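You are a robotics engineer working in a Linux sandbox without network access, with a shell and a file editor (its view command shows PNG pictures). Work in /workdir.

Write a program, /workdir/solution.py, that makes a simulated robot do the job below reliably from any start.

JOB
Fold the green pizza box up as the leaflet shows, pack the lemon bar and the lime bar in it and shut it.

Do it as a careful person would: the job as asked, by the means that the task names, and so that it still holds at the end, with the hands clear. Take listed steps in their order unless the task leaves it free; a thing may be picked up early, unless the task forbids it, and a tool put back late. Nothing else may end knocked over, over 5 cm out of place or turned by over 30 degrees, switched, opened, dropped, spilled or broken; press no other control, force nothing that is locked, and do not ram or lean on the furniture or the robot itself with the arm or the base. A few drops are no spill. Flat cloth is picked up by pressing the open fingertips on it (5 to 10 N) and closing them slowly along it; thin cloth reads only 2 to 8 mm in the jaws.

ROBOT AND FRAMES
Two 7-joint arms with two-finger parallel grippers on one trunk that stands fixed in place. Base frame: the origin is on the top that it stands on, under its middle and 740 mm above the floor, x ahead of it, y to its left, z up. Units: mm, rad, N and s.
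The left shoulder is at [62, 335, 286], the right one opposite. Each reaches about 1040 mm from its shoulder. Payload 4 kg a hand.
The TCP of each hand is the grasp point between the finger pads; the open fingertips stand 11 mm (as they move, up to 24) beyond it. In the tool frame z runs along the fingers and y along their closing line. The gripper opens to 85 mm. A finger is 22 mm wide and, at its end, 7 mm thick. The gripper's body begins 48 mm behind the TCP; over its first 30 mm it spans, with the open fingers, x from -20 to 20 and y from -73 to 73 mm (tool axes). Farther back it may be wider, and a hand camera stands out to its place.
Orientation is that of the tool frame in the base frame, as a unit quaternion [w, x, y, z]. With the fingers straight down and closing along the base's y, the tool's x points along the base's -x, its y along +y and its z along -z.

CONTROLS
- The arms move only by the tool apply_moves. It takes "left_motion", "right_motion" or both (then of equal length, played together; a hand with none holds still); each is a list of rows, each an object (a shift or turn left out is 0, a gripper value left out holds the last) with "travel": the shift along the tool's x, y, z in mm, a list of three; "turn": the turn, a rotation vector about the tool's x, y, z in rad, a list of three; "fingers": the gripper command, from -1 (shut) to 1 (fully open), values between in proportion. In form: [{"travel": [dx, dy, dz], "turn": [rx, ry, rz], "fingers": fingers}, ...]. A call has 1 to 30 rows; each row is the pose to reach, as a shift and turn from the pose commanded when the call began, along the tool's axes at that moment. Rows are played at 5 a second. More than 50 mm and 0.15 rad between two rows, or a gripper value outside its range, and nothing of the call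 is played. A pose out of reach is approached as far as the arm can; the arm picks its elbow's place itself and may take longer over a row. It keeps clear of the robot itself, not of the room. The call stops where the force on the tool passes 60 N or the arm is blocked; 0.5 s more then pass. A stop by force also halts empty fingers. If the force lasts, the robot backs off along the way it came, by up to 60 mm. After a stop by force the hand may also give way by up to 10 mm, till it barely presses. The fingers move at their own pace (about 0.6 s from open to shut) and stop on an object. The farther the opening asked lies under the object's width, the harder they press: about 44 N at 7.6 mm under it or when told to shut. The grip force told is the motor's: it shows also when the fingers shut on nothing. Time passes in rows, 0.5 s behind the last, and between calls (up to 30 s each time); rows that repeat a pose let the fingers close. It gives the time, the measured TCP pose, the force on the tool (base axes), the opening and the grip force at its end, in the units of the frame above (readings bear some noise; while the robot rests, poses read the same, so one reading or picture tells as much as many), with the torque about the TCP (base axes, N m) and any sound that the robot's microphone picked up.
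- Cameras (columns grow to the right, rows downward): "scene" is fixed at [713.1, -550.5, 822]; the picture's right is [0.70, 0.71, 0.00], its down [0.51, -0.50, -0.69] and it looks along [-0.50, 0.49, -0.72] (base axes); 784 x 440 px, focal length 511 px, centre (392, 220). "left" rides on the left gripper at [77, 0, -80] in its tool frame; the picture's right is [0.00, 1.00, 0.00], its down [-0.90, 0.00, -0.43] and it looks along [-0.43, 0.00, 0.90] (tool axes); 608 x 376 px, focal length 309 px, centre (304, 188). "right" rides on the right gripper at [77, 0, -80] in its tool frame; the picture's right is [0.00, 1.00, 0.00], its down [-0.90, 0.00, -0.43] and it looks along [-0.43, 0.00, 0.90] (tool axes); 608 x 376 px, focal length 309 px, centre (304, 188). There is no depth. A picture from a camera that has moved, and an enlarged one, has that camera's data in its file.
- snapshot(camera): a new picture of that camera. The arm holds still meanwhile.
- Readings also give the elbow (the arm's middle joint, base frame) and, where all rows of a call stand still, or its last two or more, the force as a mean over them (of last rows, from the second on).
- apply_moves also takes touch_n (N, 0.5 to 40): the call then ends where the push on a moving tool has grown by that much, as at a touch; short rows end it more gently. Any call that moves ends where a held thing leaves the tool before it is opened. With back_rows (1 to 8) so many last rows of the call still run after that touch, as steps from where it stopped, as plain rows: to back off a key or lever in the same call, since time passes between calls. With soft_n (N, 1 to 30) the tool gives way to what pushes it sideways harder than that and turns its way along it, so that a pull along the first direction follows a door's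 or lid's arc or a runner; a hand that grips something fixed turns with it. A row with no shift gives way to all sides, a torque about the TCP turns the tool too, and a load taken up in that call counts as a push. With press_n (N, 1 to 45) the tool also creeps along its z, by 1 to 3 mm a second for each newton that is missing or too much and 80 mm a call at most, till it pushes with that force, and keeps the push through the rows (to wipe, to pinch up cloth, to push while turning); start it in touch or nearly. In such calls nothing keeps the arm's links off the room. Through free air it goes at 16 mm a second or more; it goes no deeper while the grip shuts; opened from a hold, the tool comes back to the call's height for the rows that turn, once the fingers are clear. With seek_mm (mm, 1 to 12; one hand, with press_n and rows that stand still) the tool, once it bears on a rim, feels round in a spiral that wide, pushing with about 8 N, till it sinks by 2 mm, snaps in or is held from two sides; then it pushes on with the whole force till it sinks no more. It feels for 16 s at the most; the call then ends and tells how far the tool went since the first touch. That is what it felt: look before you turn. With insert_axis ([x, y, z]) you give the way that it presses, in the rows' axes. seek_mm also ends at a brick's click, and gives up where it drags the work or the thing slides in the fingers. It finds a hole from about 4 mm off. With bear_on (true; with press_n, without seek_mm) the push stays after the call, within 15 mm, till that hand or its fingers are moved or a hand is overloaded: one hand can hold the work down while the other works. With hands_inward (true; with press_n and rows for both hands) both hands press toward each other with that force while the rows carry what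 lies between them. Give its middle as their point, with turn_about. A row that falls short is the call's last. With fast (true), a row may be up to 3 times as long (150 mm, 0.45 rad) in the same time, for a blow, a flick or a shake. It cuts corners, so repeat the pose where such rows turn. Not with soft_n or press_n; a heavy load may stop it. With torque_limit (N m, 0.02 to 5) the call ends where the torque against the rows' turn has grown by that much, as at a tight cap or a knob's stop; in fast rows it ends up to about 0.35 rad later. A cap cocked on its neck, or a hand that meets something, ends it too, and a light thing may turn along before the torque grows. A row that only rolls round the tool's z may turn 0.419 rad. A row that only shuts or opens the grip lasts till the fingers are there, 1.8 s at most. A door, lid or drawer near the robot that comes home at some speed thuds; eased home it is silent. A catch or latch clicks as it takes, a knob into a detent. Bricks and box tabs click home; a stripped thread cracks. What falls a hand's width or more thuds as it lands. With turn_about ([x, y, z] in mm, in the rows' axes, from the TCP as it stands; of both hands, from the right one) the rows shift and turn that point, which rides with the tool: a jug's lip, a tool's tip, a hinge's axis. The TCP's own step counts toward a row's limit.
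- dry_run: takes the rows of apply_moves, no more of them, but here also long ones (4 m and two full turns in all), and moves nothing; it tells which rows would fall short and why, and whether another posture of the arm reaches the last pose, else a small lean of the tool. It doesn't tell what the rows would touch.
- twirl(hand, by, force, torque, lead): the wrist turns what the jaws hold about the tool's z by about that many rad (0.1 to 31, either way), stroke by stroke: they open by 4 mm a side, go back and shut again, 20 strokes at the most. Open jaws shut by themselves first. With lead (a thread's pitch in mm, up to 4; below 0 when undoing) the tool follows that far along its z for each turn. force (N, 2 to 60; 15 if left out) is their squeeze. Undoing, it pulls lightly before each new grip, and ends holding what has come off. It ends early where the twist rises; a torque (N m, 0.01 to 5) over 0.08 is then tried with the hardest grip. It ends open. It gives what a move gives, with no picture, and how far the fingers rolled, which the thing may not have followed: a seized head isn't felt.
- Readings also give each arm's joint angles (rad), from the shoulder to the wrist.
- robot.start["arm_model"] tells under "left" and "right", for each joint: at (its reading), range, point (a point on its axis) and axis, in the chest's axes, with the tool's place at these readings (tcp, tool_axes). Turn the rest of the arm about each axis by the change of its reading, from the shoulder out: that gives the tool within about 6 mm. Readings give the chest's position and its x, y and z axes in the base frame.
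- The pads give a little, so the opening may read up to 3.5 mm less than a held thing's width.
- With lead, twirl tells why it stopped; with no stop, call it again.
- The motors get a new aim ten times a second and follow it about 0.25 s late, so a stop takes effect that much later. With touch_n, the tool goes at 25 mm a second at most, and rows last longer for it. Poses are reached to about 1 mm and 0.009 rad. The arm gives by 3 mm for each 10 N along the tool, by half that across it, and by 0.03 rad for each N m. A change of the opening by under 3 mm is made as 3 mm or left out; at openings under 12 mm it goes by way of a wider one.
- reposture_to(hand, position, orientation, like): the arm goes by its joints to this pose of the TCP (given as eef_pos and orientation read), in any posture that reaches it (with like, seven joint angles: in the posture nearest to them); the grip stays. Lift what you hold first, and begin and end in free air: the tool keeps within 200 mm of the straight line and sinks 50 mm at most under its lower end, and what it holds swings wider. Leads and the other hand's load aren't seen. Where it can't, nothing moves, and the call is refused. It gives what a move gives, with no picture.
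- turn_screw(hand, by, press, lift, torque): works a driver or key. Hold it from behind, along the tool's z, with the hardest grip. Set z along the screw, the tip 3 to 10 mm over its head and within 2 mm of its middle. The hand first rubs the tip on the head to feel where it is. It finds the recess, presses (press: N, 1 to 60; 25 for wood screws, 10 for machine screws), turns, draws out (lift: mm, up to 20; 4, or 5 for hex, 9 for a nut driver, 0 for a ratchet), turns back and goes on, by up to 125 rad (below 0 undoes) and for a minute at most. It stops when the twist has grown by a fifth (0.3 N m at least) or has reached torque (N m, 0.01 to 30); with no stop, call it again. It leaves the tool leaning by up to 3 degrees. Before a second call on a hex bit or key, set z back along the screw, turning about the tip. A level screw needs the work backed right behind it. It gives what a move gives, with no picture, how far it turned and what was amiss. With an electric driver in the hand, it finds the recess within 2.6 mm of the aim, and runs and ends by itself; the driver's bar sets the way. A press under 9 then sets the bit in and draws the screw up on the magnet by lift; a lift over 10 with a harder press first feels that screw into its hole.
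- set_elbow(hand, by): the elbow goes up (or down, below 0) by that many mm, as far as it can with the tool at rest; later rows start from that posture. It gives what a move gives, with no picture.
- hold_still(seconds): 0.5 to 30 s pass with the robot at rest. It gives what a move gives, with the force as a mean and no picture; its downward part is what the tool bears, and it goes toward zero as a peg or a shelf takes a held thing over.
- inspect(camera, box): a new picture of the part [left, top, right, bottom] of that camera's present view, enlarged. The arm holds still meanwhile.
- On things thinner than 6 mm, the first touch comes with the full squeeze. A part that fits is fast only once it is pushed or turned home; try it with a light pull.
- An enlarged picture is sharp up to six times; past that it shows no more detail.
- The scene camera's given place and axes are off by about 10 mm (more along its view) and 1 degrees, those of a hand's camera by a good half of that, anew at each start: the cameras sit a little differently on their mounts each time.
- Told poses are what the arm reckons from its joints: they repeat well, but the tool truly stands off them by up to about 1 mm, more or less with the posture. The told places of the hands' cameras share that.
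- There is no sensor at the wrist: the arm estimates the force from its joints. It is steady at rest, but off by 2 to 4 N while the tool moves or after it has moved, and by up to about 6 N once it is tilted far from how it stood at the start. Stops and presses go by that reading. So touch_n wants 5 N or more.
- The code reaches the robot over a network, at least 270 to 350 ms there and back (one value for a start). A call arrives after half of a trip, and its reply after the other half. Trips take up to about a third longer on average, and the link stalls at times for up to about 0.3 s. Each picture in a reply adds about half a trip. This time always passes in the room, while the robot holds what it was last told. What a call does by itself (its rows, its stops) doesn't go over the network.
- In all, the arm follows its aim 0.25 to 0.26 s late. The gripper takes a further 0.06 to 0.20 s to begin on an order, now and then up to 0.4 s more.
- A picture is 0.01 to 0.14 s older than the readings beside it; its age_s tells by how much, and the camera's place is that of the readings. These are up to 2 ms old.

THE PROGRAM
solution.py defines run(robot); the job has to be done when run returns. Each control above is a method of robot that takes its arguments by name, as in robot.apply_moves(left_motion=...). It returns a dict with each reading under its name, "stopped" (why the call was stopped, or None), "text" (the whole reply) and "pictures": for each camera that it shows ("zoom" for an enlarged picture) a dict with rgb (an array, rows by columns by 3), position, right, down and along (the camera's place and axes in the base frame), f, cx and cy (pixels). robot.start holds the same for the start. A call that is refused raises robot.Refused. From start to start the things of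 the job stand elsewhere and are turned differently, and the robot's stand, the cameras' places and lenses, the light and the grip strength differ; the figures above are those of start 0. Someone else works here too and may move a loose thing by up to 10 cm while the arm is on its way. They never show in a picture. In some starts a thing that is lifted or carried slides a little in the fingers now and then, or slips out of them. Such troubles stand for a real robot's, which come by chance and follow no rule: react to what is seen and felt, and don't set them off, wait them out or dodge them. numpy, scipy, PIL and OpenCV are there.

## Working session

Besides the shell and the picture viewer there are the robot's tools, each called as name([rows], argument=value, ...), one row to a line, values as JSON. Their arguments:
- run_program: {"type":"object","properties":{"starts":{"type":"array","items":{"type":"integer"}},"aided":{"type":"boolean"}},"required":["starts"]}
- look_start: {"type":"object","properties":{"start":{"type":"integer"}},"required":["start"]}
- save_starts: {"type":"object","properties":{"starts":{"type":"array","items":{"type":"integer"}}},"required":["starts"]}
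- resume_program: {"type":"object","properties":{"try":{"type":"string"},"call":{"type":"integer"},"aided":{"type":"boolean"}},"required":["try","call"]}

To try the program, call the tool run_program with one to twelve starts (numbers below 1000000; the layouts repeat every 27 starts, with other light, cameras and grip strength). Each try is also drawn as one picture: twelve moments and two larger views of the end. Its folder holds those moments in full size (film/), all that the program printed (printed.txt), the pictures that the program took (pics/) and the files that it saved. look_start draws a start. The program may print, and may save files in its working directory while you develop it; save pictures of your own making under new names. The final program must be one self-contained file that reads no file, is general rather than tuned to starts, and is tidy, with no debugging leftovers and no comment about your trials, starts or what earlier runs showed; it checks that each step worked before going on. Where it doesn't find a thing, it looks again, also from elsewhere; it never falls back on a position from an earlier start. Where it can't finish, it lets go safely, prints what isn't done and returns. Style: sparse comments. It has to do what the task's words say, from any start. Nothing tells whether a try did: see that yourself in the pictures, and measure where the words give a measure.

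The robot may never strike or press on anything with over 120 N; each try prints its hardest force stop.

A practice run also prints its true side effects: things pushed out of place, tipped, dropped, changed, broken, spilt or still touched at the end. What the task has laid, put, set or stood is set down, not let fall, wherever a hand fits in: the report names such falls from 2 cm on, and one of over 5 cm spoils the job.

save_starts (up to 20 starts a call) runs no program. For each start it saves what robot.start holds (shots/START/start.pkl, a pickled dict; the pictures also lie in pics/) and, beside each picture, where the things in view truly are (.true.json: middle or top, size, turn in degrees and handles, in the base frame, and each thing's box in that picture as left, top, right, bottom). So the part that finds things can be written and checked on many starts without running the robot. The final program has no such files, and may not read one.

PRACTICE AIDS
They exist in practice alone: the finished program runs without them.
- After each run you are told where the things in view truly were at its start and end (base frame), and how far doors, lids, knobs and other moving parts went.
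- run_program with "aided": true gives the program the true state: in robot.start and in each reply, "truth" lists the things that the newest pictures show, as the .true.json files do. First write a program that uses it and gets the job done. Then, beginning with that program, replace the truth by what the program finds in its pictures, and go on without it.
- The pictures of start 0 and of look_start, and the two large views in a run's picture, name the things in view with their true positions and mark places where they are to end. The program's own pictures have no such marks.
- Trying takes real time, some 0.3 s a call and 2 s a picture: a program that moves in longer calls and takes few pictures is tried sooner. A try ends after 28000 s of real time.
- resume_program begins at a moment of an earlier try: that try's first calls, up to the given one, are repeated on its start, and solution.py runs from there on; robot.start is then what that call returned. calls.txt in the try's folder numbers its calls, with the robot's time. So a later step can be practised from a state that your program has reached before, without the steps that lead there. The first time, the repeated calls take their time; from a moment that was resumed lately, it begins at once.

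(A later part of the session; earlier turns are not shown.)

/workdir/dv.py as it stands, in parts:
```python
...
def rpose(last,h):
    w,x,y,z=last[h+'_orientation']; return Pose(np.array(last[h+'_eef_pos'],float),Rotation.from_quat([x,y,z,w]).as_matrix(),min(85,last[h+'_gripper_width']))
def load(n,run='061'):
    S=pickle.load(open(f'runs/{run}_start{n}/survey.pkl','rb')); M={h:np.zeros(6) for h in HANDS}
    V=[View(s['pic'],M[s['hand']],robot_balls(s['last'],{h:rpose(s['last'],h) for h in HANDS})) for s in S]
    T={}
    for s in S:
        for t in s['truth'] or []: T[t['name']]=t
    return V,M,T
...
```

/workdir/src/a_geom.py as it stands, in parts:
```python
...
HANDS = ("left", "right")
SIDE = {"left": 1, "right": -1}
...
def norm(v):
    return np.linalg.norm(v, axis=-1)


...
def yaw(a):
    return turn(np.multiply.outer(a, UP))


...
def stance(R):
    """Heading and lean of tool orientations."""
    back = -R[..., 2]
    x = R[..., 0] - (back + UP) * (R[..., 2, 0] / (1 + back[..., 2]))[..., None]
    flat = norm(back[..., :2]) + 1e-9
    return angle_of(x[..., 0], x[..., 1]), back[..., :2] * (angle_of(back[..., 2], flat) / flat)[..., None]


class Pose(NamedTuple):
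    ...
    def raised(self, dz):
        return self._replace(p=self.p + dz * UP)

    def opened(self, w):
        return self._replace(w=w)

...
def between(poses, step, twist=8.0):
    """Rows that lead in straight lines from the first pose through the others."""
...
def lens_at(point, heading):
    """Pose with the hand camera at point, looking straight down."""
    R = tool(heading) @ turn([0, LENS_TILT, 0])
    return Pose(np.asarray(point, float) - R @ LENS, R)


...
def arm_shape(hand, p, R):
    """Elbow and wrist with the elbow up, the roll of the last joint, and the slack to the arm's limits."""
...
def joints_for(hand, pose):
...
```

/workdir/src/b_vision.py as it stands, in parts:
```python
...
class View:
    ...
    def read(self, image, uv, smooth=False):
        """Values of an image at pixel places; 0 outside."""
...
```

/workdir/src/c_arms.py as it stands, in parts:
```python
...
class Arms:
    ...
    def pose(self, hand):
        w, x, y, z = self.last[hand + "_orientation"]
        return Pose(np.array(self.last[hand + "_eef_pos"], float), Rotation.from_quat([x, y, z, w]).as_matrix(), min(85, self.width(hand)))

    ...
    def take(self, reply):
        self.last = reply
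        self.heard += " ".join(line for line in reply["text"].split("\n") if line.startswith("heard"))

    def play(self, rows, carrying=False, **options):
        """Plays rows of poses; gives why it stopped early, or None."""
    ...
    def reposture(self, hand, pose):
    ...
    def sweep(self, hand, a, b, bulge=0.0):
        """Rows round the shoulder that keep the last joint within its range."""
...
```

```bash
cd /workdir; for f in e42 e43 e44 e45; do echo "## $f"; cat $f.py; done
```

```text
## e42
def run(robot):
    b=Bot(robot); b.snap('scene'); b.angles(); b.box=b.tbox
    def S(z,w,t=0):
        M=rz(rad(b.box[1]))@rv([rad(t),0,0]); R=tool(180,(-8,0))
        return b.W(0,-83)+M@np.array([0,5,z]),M@R,w
    b.go(left=[([230,60,190],tool(170))]); b.stage('left',np.array([230,60,190.]),tool(0))
    b.go('to',left=[S(100,30)]); b.go('in',left=[S(42,30)]); b.go('pinch',left=[S(42,2),(None,),(None,)])
    b.box=(np.array([200,40.]),180)
    b.go('drag',v=15,left=[S(42,2)]); b.go('open',left=[S(42,30),(None,),(None,),S(100,30)]); b.box=b.tbox
    b.go(left=[b.at(0,40,90,b.T(90)),b.at(40,120,90,b.T(0,(12,0)))],right=[b.at(-130,225,90,b.T(180,(-10,0)))])
    cfg=(('right','left',-1,b.T(180),b.T(0,(12,0))),('left','right',1,b.T(0),b.T(180,(-16,0))))
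    for h,o,sx,R,H in cfg:
        P=lambda u,z:b.at(sx*(72+u),205,z,R,0,(-11,0))
        b.go(**{h:[P(49,70),P(49,20)]})
        press(b,o,-36*sx,195,H,38)
        way=edge(b,h,P,43)
        b.go('fold',v=8,**{h:way+fold_path(P,34,45,110)}); wait(b,5)
        b.go('back',v=20,**{h:[P(0,36),P(32,36)]})
        b.go('rest',**{h:[P(32,70)]})
        free(b,o)
    b.box=b.tbox
    R=b.T(90,(-14,0))
    P=lambda u,z:b.at(-30,285+u,z,R,0,(-11,0))
    b.go('to',left=[b.at(60,130,80,b.T(0)),b.at(10,160,80,b.T(0,(0,-10)))],right=[b.at(-40,280,80,b.T(135,(-16,0))),P(50,70)])
    press(b,'left',10,190,b.T(0,(0,-10)),38)
    way=edge(b,'right',P,43)
    b.go('fold',v=8,right=way+fold_path(P,34,45,175)); wait(b,5)
    b.go('back',v=20,right=[P(-15,48),P(22,48)]); wait(b,2)
    free(b,'left'); b.box=b.tbox
    b.go('to',left=[b.at(0,40,90,b.T(90)),S(100,30)]); b.go('in',left=[S(42,30)])
    b.go('pinch',left=[S(42,2),(None,),(None,)])
    R=b.T(90,(-16,12))
    def P(u,z): return b.W(-15,81.5+u,z)-R@[-11,0,24-14],R,0
    b.go('to',right=[P(225,70),P(225,43)])
    b.go('tilt',v=5,left=[S(42,2,t) for t in (3,6,9)])
    b.go('in',v=6,right=[P(198.5,43)])
    b.go('untilt',v=5,left=[S(42,2,t) for t in (6,3,0)])
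    arc=lambda A:[P(202*np.cos(rad(a))+1.5*np.sin(rad(a)),1.5+202*np.sin(rad(a))) for a in A]
    b.go('raise',v=20,right=arc([18,25,35,45,55,65,75,85,95])); wait(b,5)
    b.go('back',v=20,right=arc([80,70,60,50,40,30])); wait(b,1)
    b.go('open',left=[S(42,30),(None,),(None,),S(130,30)])
## e43
def run(robot):
    b=Bot(robot); b.snap('scene'); b.angles(); b.box=b.tbox
    def pt(bw,L,s=122,n=24):
        a,c=rad(bw),rad(bw+L)
        return 81.5+51*np.cos(a)+s*np.cos(c)-n*np.sin(c),1.5+51*np.sin(a)+s*np.sin(c)+n*np.cos(c)
    RN=b.T(180,(12,0)); RF=b.T(180,(-12,0))
    N=lambda X,Y,z:(b.W(X,Y,z)-RN@[11,0,24],RN,0)
    F=lambda X,Y,z:(b.W(-X,Y,z)-RF@[-11,0,24],RF,0)
    Y,z=pt(40,0)
    b.go('to',left=[N(60,-60,150),N(110,60,150),N(110,Y,z)],right=[(b.cmd['right'][0]+[30,-20,10],),F(115,280,130),F(110,Y,z)])
    b.zoom(b.W(0,80,80),160)
    both=lambda tag,v,way,**k:b.go(tag,v=v,left=[N(*w) for w in way],right=[F(*w) for w in way],**k)
    both('in',8,[(66,Y,z)])
    b.zoom(b.W(0,80,80),160)
    both('bw',12,[(66,*pt(a,0)) for a in (50,60,70)])
    both('bw',12,[(66,*pt(a,L)) for a,L in ((80,5),(88,10),(90,20))])
    def Q(L,dy): Y,z=pt(90,L); return 66,Y-dy,z
    both('lid',10,[Q(28,5),Q(36,10)])
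    b.zoom(b.W(0,30,80),160)
    both('lid',10,[Q(44,12),Q(52,12)])
    both('lid',10,[Q(60,12),Q(68,12)])
    both('lid',10,[Q(76,12)]); wait(b,5)
    b.zoom(b.W(0,0,60),160)
    _,Y,z=Q(76,12)
    both('off',8,[(95,Y,z)]); wait(b,3)
    b.zoom(b.W(0,0,60),160)
    both('up',20,[(95,Y,z+50)])
## e44
def run(robot):
    b=Bot(robot); b.snap('scene'); b.angles(); b.box=b.tbox
    R2=b.T(180,(-12,0))
    P2=lambda u,z:b.at(-20,81.5+u,z,R2,0)
    Q=lambda A:[P2(-r*np.sin(rad(a))+1.5*np.cos(rad(a))-6.5*(a<85),52.5+r*np.cos(rad(a))+1.5*np.sin(rad(a))) for a,r in A]
    b.go('to',left=[(b.cmd['left'][0]+[0,0,100],),(b.cmd['left'][0]+[0,60,130],)],right=[(b.cmd['right'][0]+[0,0,50],),up(Q([(50,122)])[0],30),Q([(52,122)])[0]])
    for a in (62,70,76,82,87,90,92):
        b.go('shut',v=10,right=Q([(a,122)]),touch_n=20)
    wait(b,5)
    b.go('off',v=5,right=Q([(85,122),(80,122)]))
    b.go('off',v=15,right=Q([(70,122),(50,130)])); wait(b,5); wait(b,20)
    b.go('off',right=[([300,-200,200],)])
    b.zoom(b.W(0,0,40),120)
## e45
def run(robot):
    b=Bot(robot); b.snap('scene'); b.angles(); b.box=b.tbox
    bar=[t for t in b.truth if t['name']=='lemon bar'][0]
    b.stage('right',*b.at(0,0,170,b.T(180),85)[:2])
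    D=lambda z:b.at(0,0,z,b.T(180),85)
    b.go('down',right=[D(60),D(9)]); b.go('touch',v=5,right=[D(0)])
    b.log('f',['right'])
    c,a=b.box
    b.box=(c+[-25,-20],a); b.go('drag',v=10,right=[D(0)])
    b.box=(c+[-25,-20],a+12); b.go('turn',v=10,right=[D(0)])
    b.go('touch',v=5,right=[D(-3)])
    b.box=(c+[0,-20],a-5); b.go('both',v=10,right=[D(-3)])
    b.go('up',right=[D(100)])
    x,y,_=bar['centre']; R=tool(bar['yaw']%180-90)
    b.stage('left',np.array([x,y,190.]),R)
    b.go('down',left=[([x,y,60],R,70),([x,y,24],R,70)]); wait(b,1); f0=b.force('left')
    for w in (50,47,44,41):
        b.go('grip',left=[(None,None,w),(None,),(None,)]); print(w,b.last['left_gripper_force'],b.last['left_gripper_width'])
    b.go('lift',left=[([x,y,80],)]); wait(b,1); print(b.force('left')-f0)
    b.go('carry',left=[([x,y+30,100],rz(.5)@R),([x,y,80],R)]); wait(b,3)
    b.go('set',v=15,left=[([x,y,24],)])
    b.go('open',left=[(None,None,60),(None,),(None,)])
    b.go('up',left=[([x,y,100],)])
```

View /workdir/start0/pics/000_scene.png

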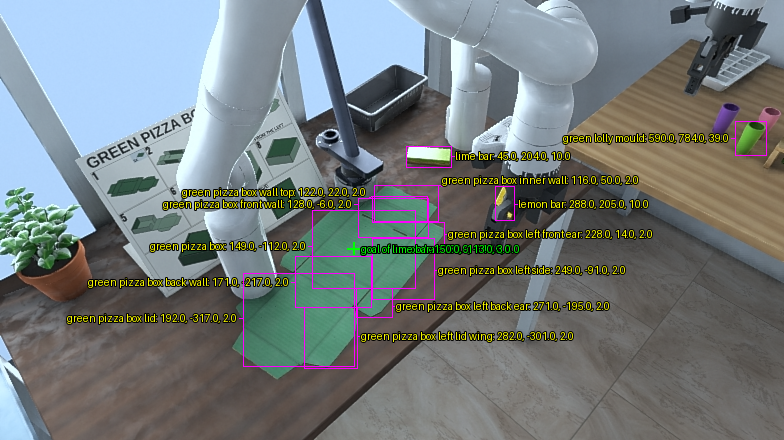

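```bash
cd /workdir; cat sv.py; cat mont.py; ls shots | tr '\n' ' '; ls shots/0 shots/0/pics; cat shots/0/pics/*scene*.true.json | head -c 3000; ls runs | tail -12
```

```text
import pickle,sys,cv2,numpy as np
ims=[]
for n in sys.argv[1:]:
    S=pickle.load(open(f'runs/061_start{n}/survey.pkl','rb'))
    for s in S[:8]:
        im=cv2.resize(s['pic']['rgb'],(456,282)).copy(); cv2.putText(im,f"{n} {s['tag']} {s['hand']}",(5,20),0,.6,(255,0,255),2); ims.append(im)
cv2.imwrite('v/m.png',np.vstack([np.hstack(ims[i:i+4]) for i in range(0,len(ims),4)])[...,::-1])
import sys,glob,cv2,numpy as np
# mont.py run_dir [pattern] [cols] [width] [first] [last]
d=sorted(glob.glob('runs/%s*'%sys.argv[1]))[-1]
a=sys.argv[2:]+[None]*5
pat=a[0] or '*'; cols=int(a[1] or 3); w=int(a[2] or 600)
fs=[f for f in sorted(glob.glob(d+'/pics/*%s*.png'%pat.replace('*',''))) if '/000_' not in f] if pat!='film' else sorted(glob.glob(d+'/film/*.png'))
fs=fs[int(a[3] or 0):int(a[4] or 999)]
h=int(w*.58); T=[]
for f in fs:
    im=cv2.resize(cv2.imread(f),(w,h),interpolation=cv2.INTER_AREA); cv2.putText(im,f.split('/')[-1][:-4],(4,16),0,.55,(255,0,255),2); T.append(im)
while len(T)%cols: T.append(T[0]*0)
cv2.imwrite('v/m.png',np.vstack([np.hstack(T[i:i+cols]) for i in range(0,len(T),cols)])); print(d,len(fs))
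0 1 10 11 12 13 14 15 16 17 18 19 2 20 21 22 23 24 25 26 3 4 5 6 7 8 9 shots/0:
pics
start.pkl

shots/0/pics:
000_left.json
000_left.png
000_left.true.json
000_right.json
000_right.png
000_right.true.json
000_scene.json
000_scene.png
000_scene.true.json
{"time_s": 0.0, "things": [{"name": "green pizza box", "centre": [149.0, -112.0, 2.0], "size": [153.0, 163.0, 3.0], "yaw": -168.0, "tilt": 0, "foot_top_z": [0.0, 3.0], "box": [312, 210, 415, 288]}, {"name": "lemon bar", "centre": [288.0, 205.0, 10.0], "size": [49.0, 109.0, 19.0], "yaw": -160.0, "tilt": 0, "foot_top_z": [0.0, 19.0], "box": [495, 186, 514, 220]}, {"name": "green pizza box inside", "top": [150.0, -113.0, 3.0], "size": [126.0, 126.0], "yaw": -168.0}, {"name": "lime bar", "centre": [45.0, 204.0, 10.0], "size": [49.0, 109.0, 19.0], "yaw": -53.0, "tilt": 0, "foot_top_z": [0.0, 19.0], "box": [406, 146, 451, 167]}, {"name": "green pizza box left side", "centre": [249.0, -91.0, 2.0], "moves": "turns", "axis": [0.2, -0.98, 0.0], "pivot": [224.0, -96.0, 2.0], "now": -0.0, "shut_open": [90.0, 0.0], "box": [372, 238, 434, 299]}, {"name": "green pizza box left back ear", "centre": [271.0, -195.0, 2.0], "handles": [[265.0, -219.0, 2.0]], "moves": "turns", "axis": [-0.98, -0.2, 0.0], "pivot": [266.0, -167.0, 2.0], "now": 0.0, "shut_open": [90.0, 0.0], "box": [356, 288, 392, 317]}, {"name": "green pizza box left front ear", "centre": [228.0, 14.0, 2.0], "handles": [[213.0, 35.0, 2.0]], "moves": "turns", "axis": [0.98, 0.2, 0.0], "pivot": [234.0, -14.0, 2.0], "now": -0.0, "shut_open": [90.0, 0.0], "box": [415, 222, 444, 247]}, {"name": "green pizza box left lid wing", "centre": [282.0, -301.0, 2.0], "handles": [[300.0, -310.0, 2.0]], "moves": "turns", "axis": [0.2, -0.98, 0.0], "pivot": [262.0, -302.0, 2.0], "now": 0.0, "shut_open":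 [90.0, 0.0], "box": [304, 307, 357, 368]}, {"name": "green pizza box back wall", "centre": [171.0, -217.0, 2.0], "moves": "turns", "axis": [-0.98, -0.2, 0.0], "pivot": [166.0, -191.0, 2.0], "now": -0.0, "shut_open": [90.0, 0.0], "box": [295, 256, 371, 307]}, {"name": "green pizza box front wall", "centre": [128.0, -6.0, 2.0], "moves": "turns", "axis": [0.98, 0.2, 0.0], "pivot": [133.0, -32.0, 2.0], "now": -0.0, "shut_open": [90.0, 0.0], "box": [358, 198, 428, 237]}, {"name": "green pizza box wall top", "centre": [122.0, 22.0, 2.0], "moves": "turns", "axis": [0.98, 0.2, 0.0], "pivot": [123.0, 18.0, 2.0], "now": -0.0, "shut_open": [90.0, 0.0], "box": [372, 196, 427, 222]}, {"name": "green pizza box inner wall", "centre": [116.0, 50.0, 2.0], "handles": [[113.0, 66.0, 2.0]], "moves": "turns", "axis": [0.98, 0.2, 0.0], "pivot": [121.0, 25.0, 2.0], "now": 0.0, "shut_open": [90.0, 0.0], "box": [374, 185, 438, 221]}, {"name": "green pizza box lid", "centre": [192.0, -317.0, 2.0], "moves": "turns", "axis": [-0.98, -0.2, 0.0], "pivot": [176.0, -241.0, 2.0], "now": 0.0, "shut_open": [90.0, 0.0], "box": [243, 273, 354, 366]}, {"name": "green lolly mould", "centre": [590.0, 784.0, 39.0], "size": [39.0, 39.0, 78.0], "yaw": 0.0, "tilt": 0, "foot_top_z": [0.0, 78.0], "box": [735, 121, 766, 155]}]}060_start24
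060_start26
061_start0
061_start15
061_start2
061_start21
061_start38
061_start41
061_start47
061_start5
061_start50
061_start7
```

```bash
cd /workdir; python sv.py 0 5; python - <<'E'
import json,glob
for n in range(27):
    T={}
    for f in glob.glob(f'shots/{n}/pics/*.true.json'):
        for t in json.load(open(f))['things']: T[t['name']]=t
    s=f'{n:2d} '
    for k,t in T.items():
        if 'centre' in t and 'moves' not in t: s+=f" {k.replace('green pizza ','')[:9]}({t['centre'][0]:.0f},{t['centre'][1]:.0f},{t['yaw']:.0f})"
    print(s)
E
```

```text
 0  box(149,-112,-168) lemon bar(288,205,-160) lime bar(45,204,-53) green lol(590,784,0)
 1  box(100,-145,-178) lemon bar(177,213,21) lime bar(53,192,7)
 2  box(166,53,-17) lemon bar(26,-195,34) lime bar(173,-292,-170) leaflet(440,133,-93) loaf tin(495,-280,-84)
 3  box(202,-124,-158) lemon bar(236,179,-165) lime bar(-1,116,-96)
 4  box(160,-157,-169) lemon bar(208,263,161) lime bar(152,138,-118)
 5  box(50,179,5) lemon bar(18,-181,175) lime bar(272,-172,82) leaflet(343,239,-86) loaf tin(445,-230,-84)
 6  box(189,-163,-167) lemon bar(156,161,-44) lime bar(27,184,-128)
 7  box(101,-161,-172) lemon bar(104,98,91) lime bar(70,198,117)
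 8  box(216,-129,-177) lemon bar(168,221,142) lime bar(8,149,-79)
 9  box(155,-154,168) lemon bar(247,161,-146) lime bar(40,167,72)
10  box(206,-179,-163) lemon bar(149,112,-126) lime bar(20,144,136)
11  box(174,-176,171) lemon bar(134,115,98) lime bar(159,227,-47)
12  box(188,-116,-167) lemon bar(226,226,-40) lime bar(115,125,-11)
13  box(237,-127,-176) lemon bar(230,144,155) lime bar(69,211,21)
14  box(182,-98,-151) lemon bar(169,279,-168) lime bar(235,110,-108)
15  box(217,118,17) lemon bar(22,-172,-178) lime bar(317,-205,129) leaflet(467,216,-87) loaf tin(495,-280,-84)
16  box(48,151,2) lemon bar(58,-177,4) lime bar(263,-208,-58) loaf tin(445,-230,-84) leaflet(357,196,-87)
17  box(187,111,-3) lemon bar(45,-147,51) lime bar(212,-126,83) leaflet(428,165,-89) loaf tin(445,-230,-84)
18  box(167,1,12) lemon bar(-5,-216,-19) lime bar(181,-254,-12) leaflet(440,198,-100) loaf tin(495,-280,-84)
19  box(161,138,-3) lemon bar(216,-281,22) lime bar(42,-147,68) loaf tin(495,-280,-84) leaflet(430,244,-93)
20  box(87,-158,-171) lemon bar(287,126,-17) lime bar(170,142,-85)
21  box(222,272,170) lemon bar(161,528,-73) lime bar(30,652,30) loaf tin(-245,630,96)
22  box(215,-148,-174) lemon bar(206,187,-61) lime bar(199,90,93)
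23  box(179,78,36) lemon bar(-1,-163,154) lime bar(140,-189,177) leaflet(477,81,-91) loaf tin(495,-280,-84)
24  box(232,-163,179) lemon bar(255,114,42) lime bar(124,127,-9)
25  box(148,-166,-165) lemon bar(259,112,108) lime bar(202,260,86)
26  box(203,-123,179) lemon bar(242,140,-119) lime bar(19,144,160)
```

View /workdir/v/m.png

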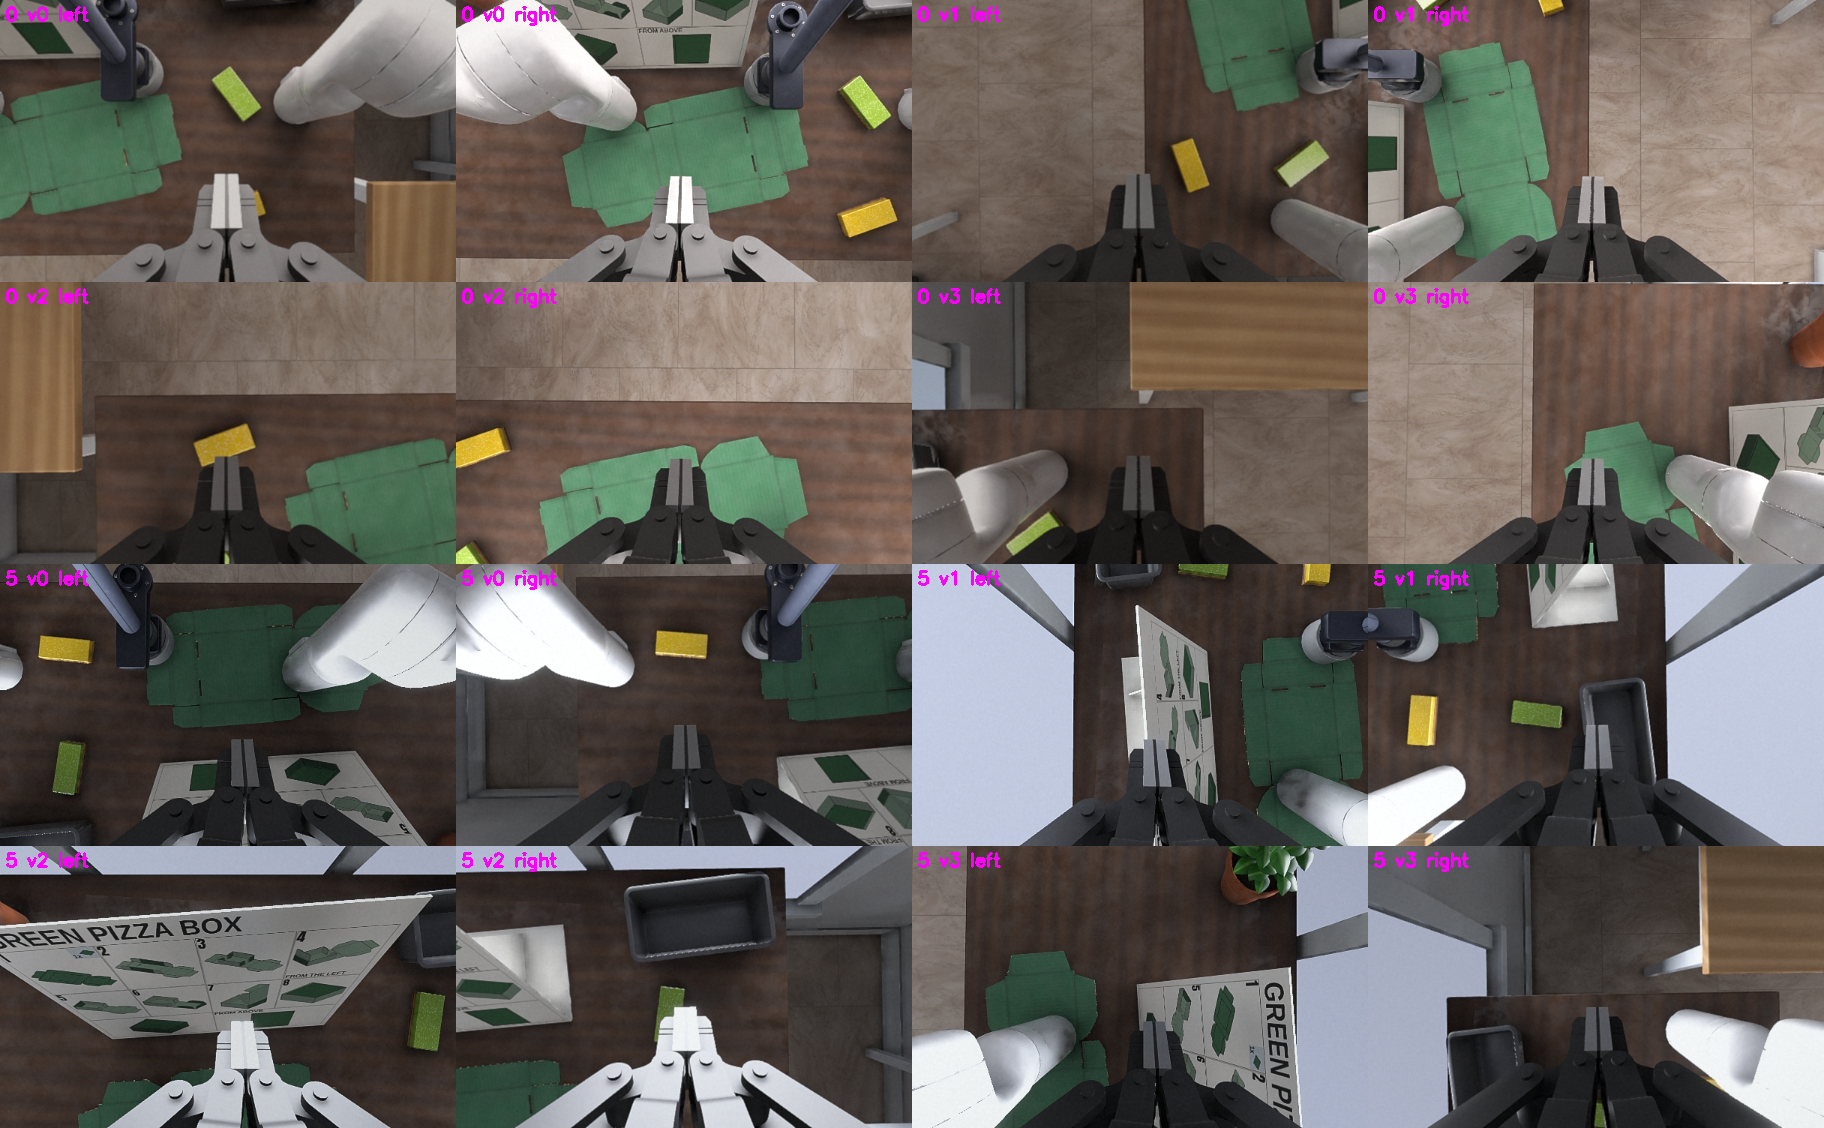

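```bash
cd /workdir; python - <<'E'
exec(open('dv.py').read())
for n in range(27):
    s=pickle.load(open(f'shots/{n}/start.pkl','rb'))
    print(n,*[f"{np.round(rpose(s,h).p).astype(int).tolist()} h{stance(rpose(s,h).R)[0]:.0f} l{norm(stance(rpose(s,h).R)[1]):.0f} q6={s[h+'_joint angles'][5]:.1f}" for h in HANDS])
E
cat runs/061_start0/log.txt | cut -c1-260 | head -14
```

```text
0 [505, 445, 312] h180 l0 q6=1.4 [457, -53, 237] h180 l0 q6=1.2
1 [439, 137, 244] h180 l0 q6=1.2 [479, -257, 255] h180 l0 q6=1.2
2 [544, -11, 312] h180 l0 q6=1.6 [434, -453, 336] h180 l0 q6=1.4
3 [472, 269, 337] h180 l0 q6=1.5 [420, -189, 328] h180 l0 q6=1.4
4 [447, 109, 259] h-180 l0 q6=1.2 [467, -278, 237] h180 l0 q6=1.2
5 [423, 180, 258] h180 l0 q6=1.2 [425, -175, 268] h-180 l0 q6=1.2
6 [509, 192, 254] h180 l0 q6=1.3 [502, -209, 274] h180 l0 q6=1.4
7 [376, -18, 258] h180 l0 q6=1.2 [512, -537, 245] h180 l0 q6=1.3
8 [438, 141, 285] h180 l0 q6=1.3 [412, -205, 337] h180 l0 q6=1.4
9 [448, 101, 304] h180 l0 q6=1.4 [478, -258, 265] h180 l0 q6=1.3
10 [539, 72, 331] h-180 l0 q6=1.6 [479, -259, 271] h180 l0 q6=1.3
11 [418, 192, 265] h180 l0 q6=1.2 [487, -240, 274] h-180 l0 q6=1.3
12 [410, 208, 284] h180 l0 q6=1.3 [450, -94, 300] h-180 l0 q6=1.4
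13 [478, 259, 327] h180 l0 q6=1.4 [369, -74, 338] h180 l0 q6=1.4
14 [465, 281, 279] h180 l0 q6=1.3 [432, -157, 334] h-180 l0 q6=1.4
15 [440, 137, 241] h-180 l0 q6=1.2 [435, -150, 324] h-180 l0 q6=1.4
16 [446, 111, 298] h180 l0 q6=1.3 [432, -330, 241] h180 l0 q6=1.2
17 [430, 164, 264] h180 l0 q6=1.2 [533, -291, 248] h180 l0 q6=1.4
18 [373, -46, 278] h180 l0 q6=1.3 [391, -585, 341] h180 l0 q6=1.4
19 [541, 50, 327] h180 l0 q6=1.6 [447, -399, 232] h-180 l0 q6=1.3
20 [588, 64, 264] h180 l0 q6=1.5 [375, -266, 324] h180 l0 q6=1.5
21 [65, 802, 244] h180 l0 q6=1.2 [375, 37, 340] h180 l0 q6=1.5
22 [435, 150, 298] h180 l0 q6=1.3 [449, -306, 272] h180 l0 q6=1.5
23 [376, -9, 271] h180 l0 q6=1.3 [481, -446, 312] h-180 l0 q6=1.4
24 [448, 100, 319] h180 l0 q6=1.4 [459, -291, 309] h180 l0 q6=1.5
25 [437, 142, 326] h180 l0 q6=1.4 [465, -282, 286] h180 l0 q6=1.5
26 [447, 108, 272] h180 l0 q6=1.3 [452, -301, 238] h180 l0 q6=1.4
v0 t21 elbow err [1. 2.] q [0.55, -0.052, 0.009, 1.724, -0.23, 1.854, 2.574] model [ 0.56 -0.05  0.    1.73  0.    1.85  2.58] err [[0.1, 0.4, 0.4], [-0.1, 0.0, 0.0]]
v1 t26 elbow err [6. 4.] q [0.262, 0.059, 0.257, 1.555, -0.466, 1.534, 1.583] model [0.05 0.06 0.   1.55 0.   1.51 1.52] err [[0.3, 0.5, -0.5], [-0.2, -0.6, -0.6]]
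v2 t30 elbow err [104. 105.] q [0.255, -0.393, -0.37, 2.066, 0.136, 1.077, -0.67] model [ 0.94 -0.35  0.    2.07  0.    1.14 -0.94] err [[-0.1, 0.4, -0.4], [-0.3, 0.0, 0.0]]
v3 t35 elbow err [84. 85.] q [-0.337, -0.297, -0.454, 1.946, 0.319, 1.513, -1.695] model [ 0.37 -0.26  0.    1.96  0.    1.62 -1.94] err [[0.1, -0.0, -0.4], [-0.2, -0.6, 0.4]]
c0 t41 elbow err [135.  85.] q [1.075, 0.656, -0.955, 1.306, 0.929, 1.628, -2.011] model [ 1.59  0.49  0.    1.31  0.    1.35 -1.59] err [[0.4, 0.9, 0.1], [-0.1, -0.4, 0.4]]
c-90 t45 elbow err [275.  85.] q [0.288, 0.747, -1.73, 1.799, 0.991, 1.134, -0.625] model [1.28 0.14 0.   1.81 0.   0.75 0.29] err [[0.3, 0.7, 0.3], [-0.1, -0.4, 0.4]]
c-170 t48 elbow err [280.  85.] q [0.576, 1.166, -1.901, 1.086, 0.908, 1.826, 1.033] model [1.06 0.59 0.   1.09 0.   1.62 1.9 ] err [[0.4, 0.8, 0.0], [-0.1, -0.4, 0.4]]
c0 t62 elbow err [122. 222.] q [-1.707, 0.38, -2.389, 1.941, 0.588, 1.787, -2.292] model [ 0.37 -0.26  0.    1.96  0.    1.62 -1.94] err [[0.3, -0.1, -0.3], [-0.2, -0.1, -0.5]]
c90 t66 elbow err [122. 278.] q [-1.707, 0.38, -2.391, 1.941, 0.588, 1.787, -2.292] model [ 0.37 -0.26  0.    1.96  0.    1.62 -1.94] err [[0.2, -0.1, -0.3], [0.0, -0.7, -0.6]]
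c170 t70 elbow err [122. 231.] q [-1.707, 0.38, -2.391, 1.941, 0.588, 1.787, -2.292] model [ 0.37 -0.26  0.    1.96  0.    1.62 -1.94] err [[0.3, -0.1, -0.3], [-0.3, 0.3, -0.8]]
time: 79.3
left_eef_pos: [250.3, 395.0, 374.3]
left_orientation: [-0.156, 0.689, 0.69, 0.157]
left_contact_force: [0.7, -0.3, -1.3]
```

```bash
cd /workdir; cat > t_survey.py <<'E'

import pickle
def run(robot):
    A=Arms(robot,None); out=[]; log=[]
    def note(tag):
        E=[np.linalg.norm(arm_shape(h,A.aim[h].p,A.aim[h].R)[0]-A.last[h+'_elbow']) for h in HANDS]
        log.append(f"{tag} t{A.last['time']:.0f} elbow err {np.round(E)} q {A.last['left_joint angles']} model {np.round(joints_for('left',A.aim['left']),2)} err {[np.round(A.pose(h).p-A.aim[h].p,1).tolist() for h in HANDS]}")
    def shot(tag,hands=HANDS):
        for h in hands:
            r=robot.snapshot(camera=h)
            out.append(dict(tag=tag,hand=h,pic=r['pictures'][h],last={k:v for k,v in A.last.items() if k not in('pictures','truth')},truth=r.get('truth')))
        note(tag)
    V=[((140,180,500),180),((400,150,520),-90),((330,200,460),0),((250,430,480),90)]
    P=lambda h,k:lens_at(np.array(V[k][0])*[1,SIDE[h],1],V[k][1]*SIDE[h])
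    try:
        rows={}
        for h in HANDS:
            q=A.aim[h].opened(0); ups=[q.raised(d) for d in range(0,int(410-q.p[2]),10)]
            rows[h]=between([q,[u for u in ups if u is ups[0] or arm_shape(h,u.p,u.R)[1][2]<0 or arm_shape(h,u.p,u.R@yaw(180))[3]>20][-1]],45)
        try: A.play(rows)
        except Trouble: log.append('short')
        log.append(str([A.aim[h].p for h in HANDS]))
        for h in sorted(HANDS,key=lambda h:SIDE[h]*A.aim[h].p[1]): A.reposture(h,P(h,0))
        shot('v0')
        for k in (1,2,3):
            A.play({h:A.sweep(h,A.aim[h],P(h,k)) for h in HANDS}); shot(f'v{k}')
        for h in HANDS: A.take(robot.set_elbow(hand=h,by=300)); note('elbow')
    finally:
        pickle.dump(out,open('survey.pkl','wb')); open('log.txt','w').write('\n'.join(log)+'\n'+A.last['text'])
E
cat src/a_geom.py src/c_arms.py t_survey.py > solution.py
```

```text
(no output)
```

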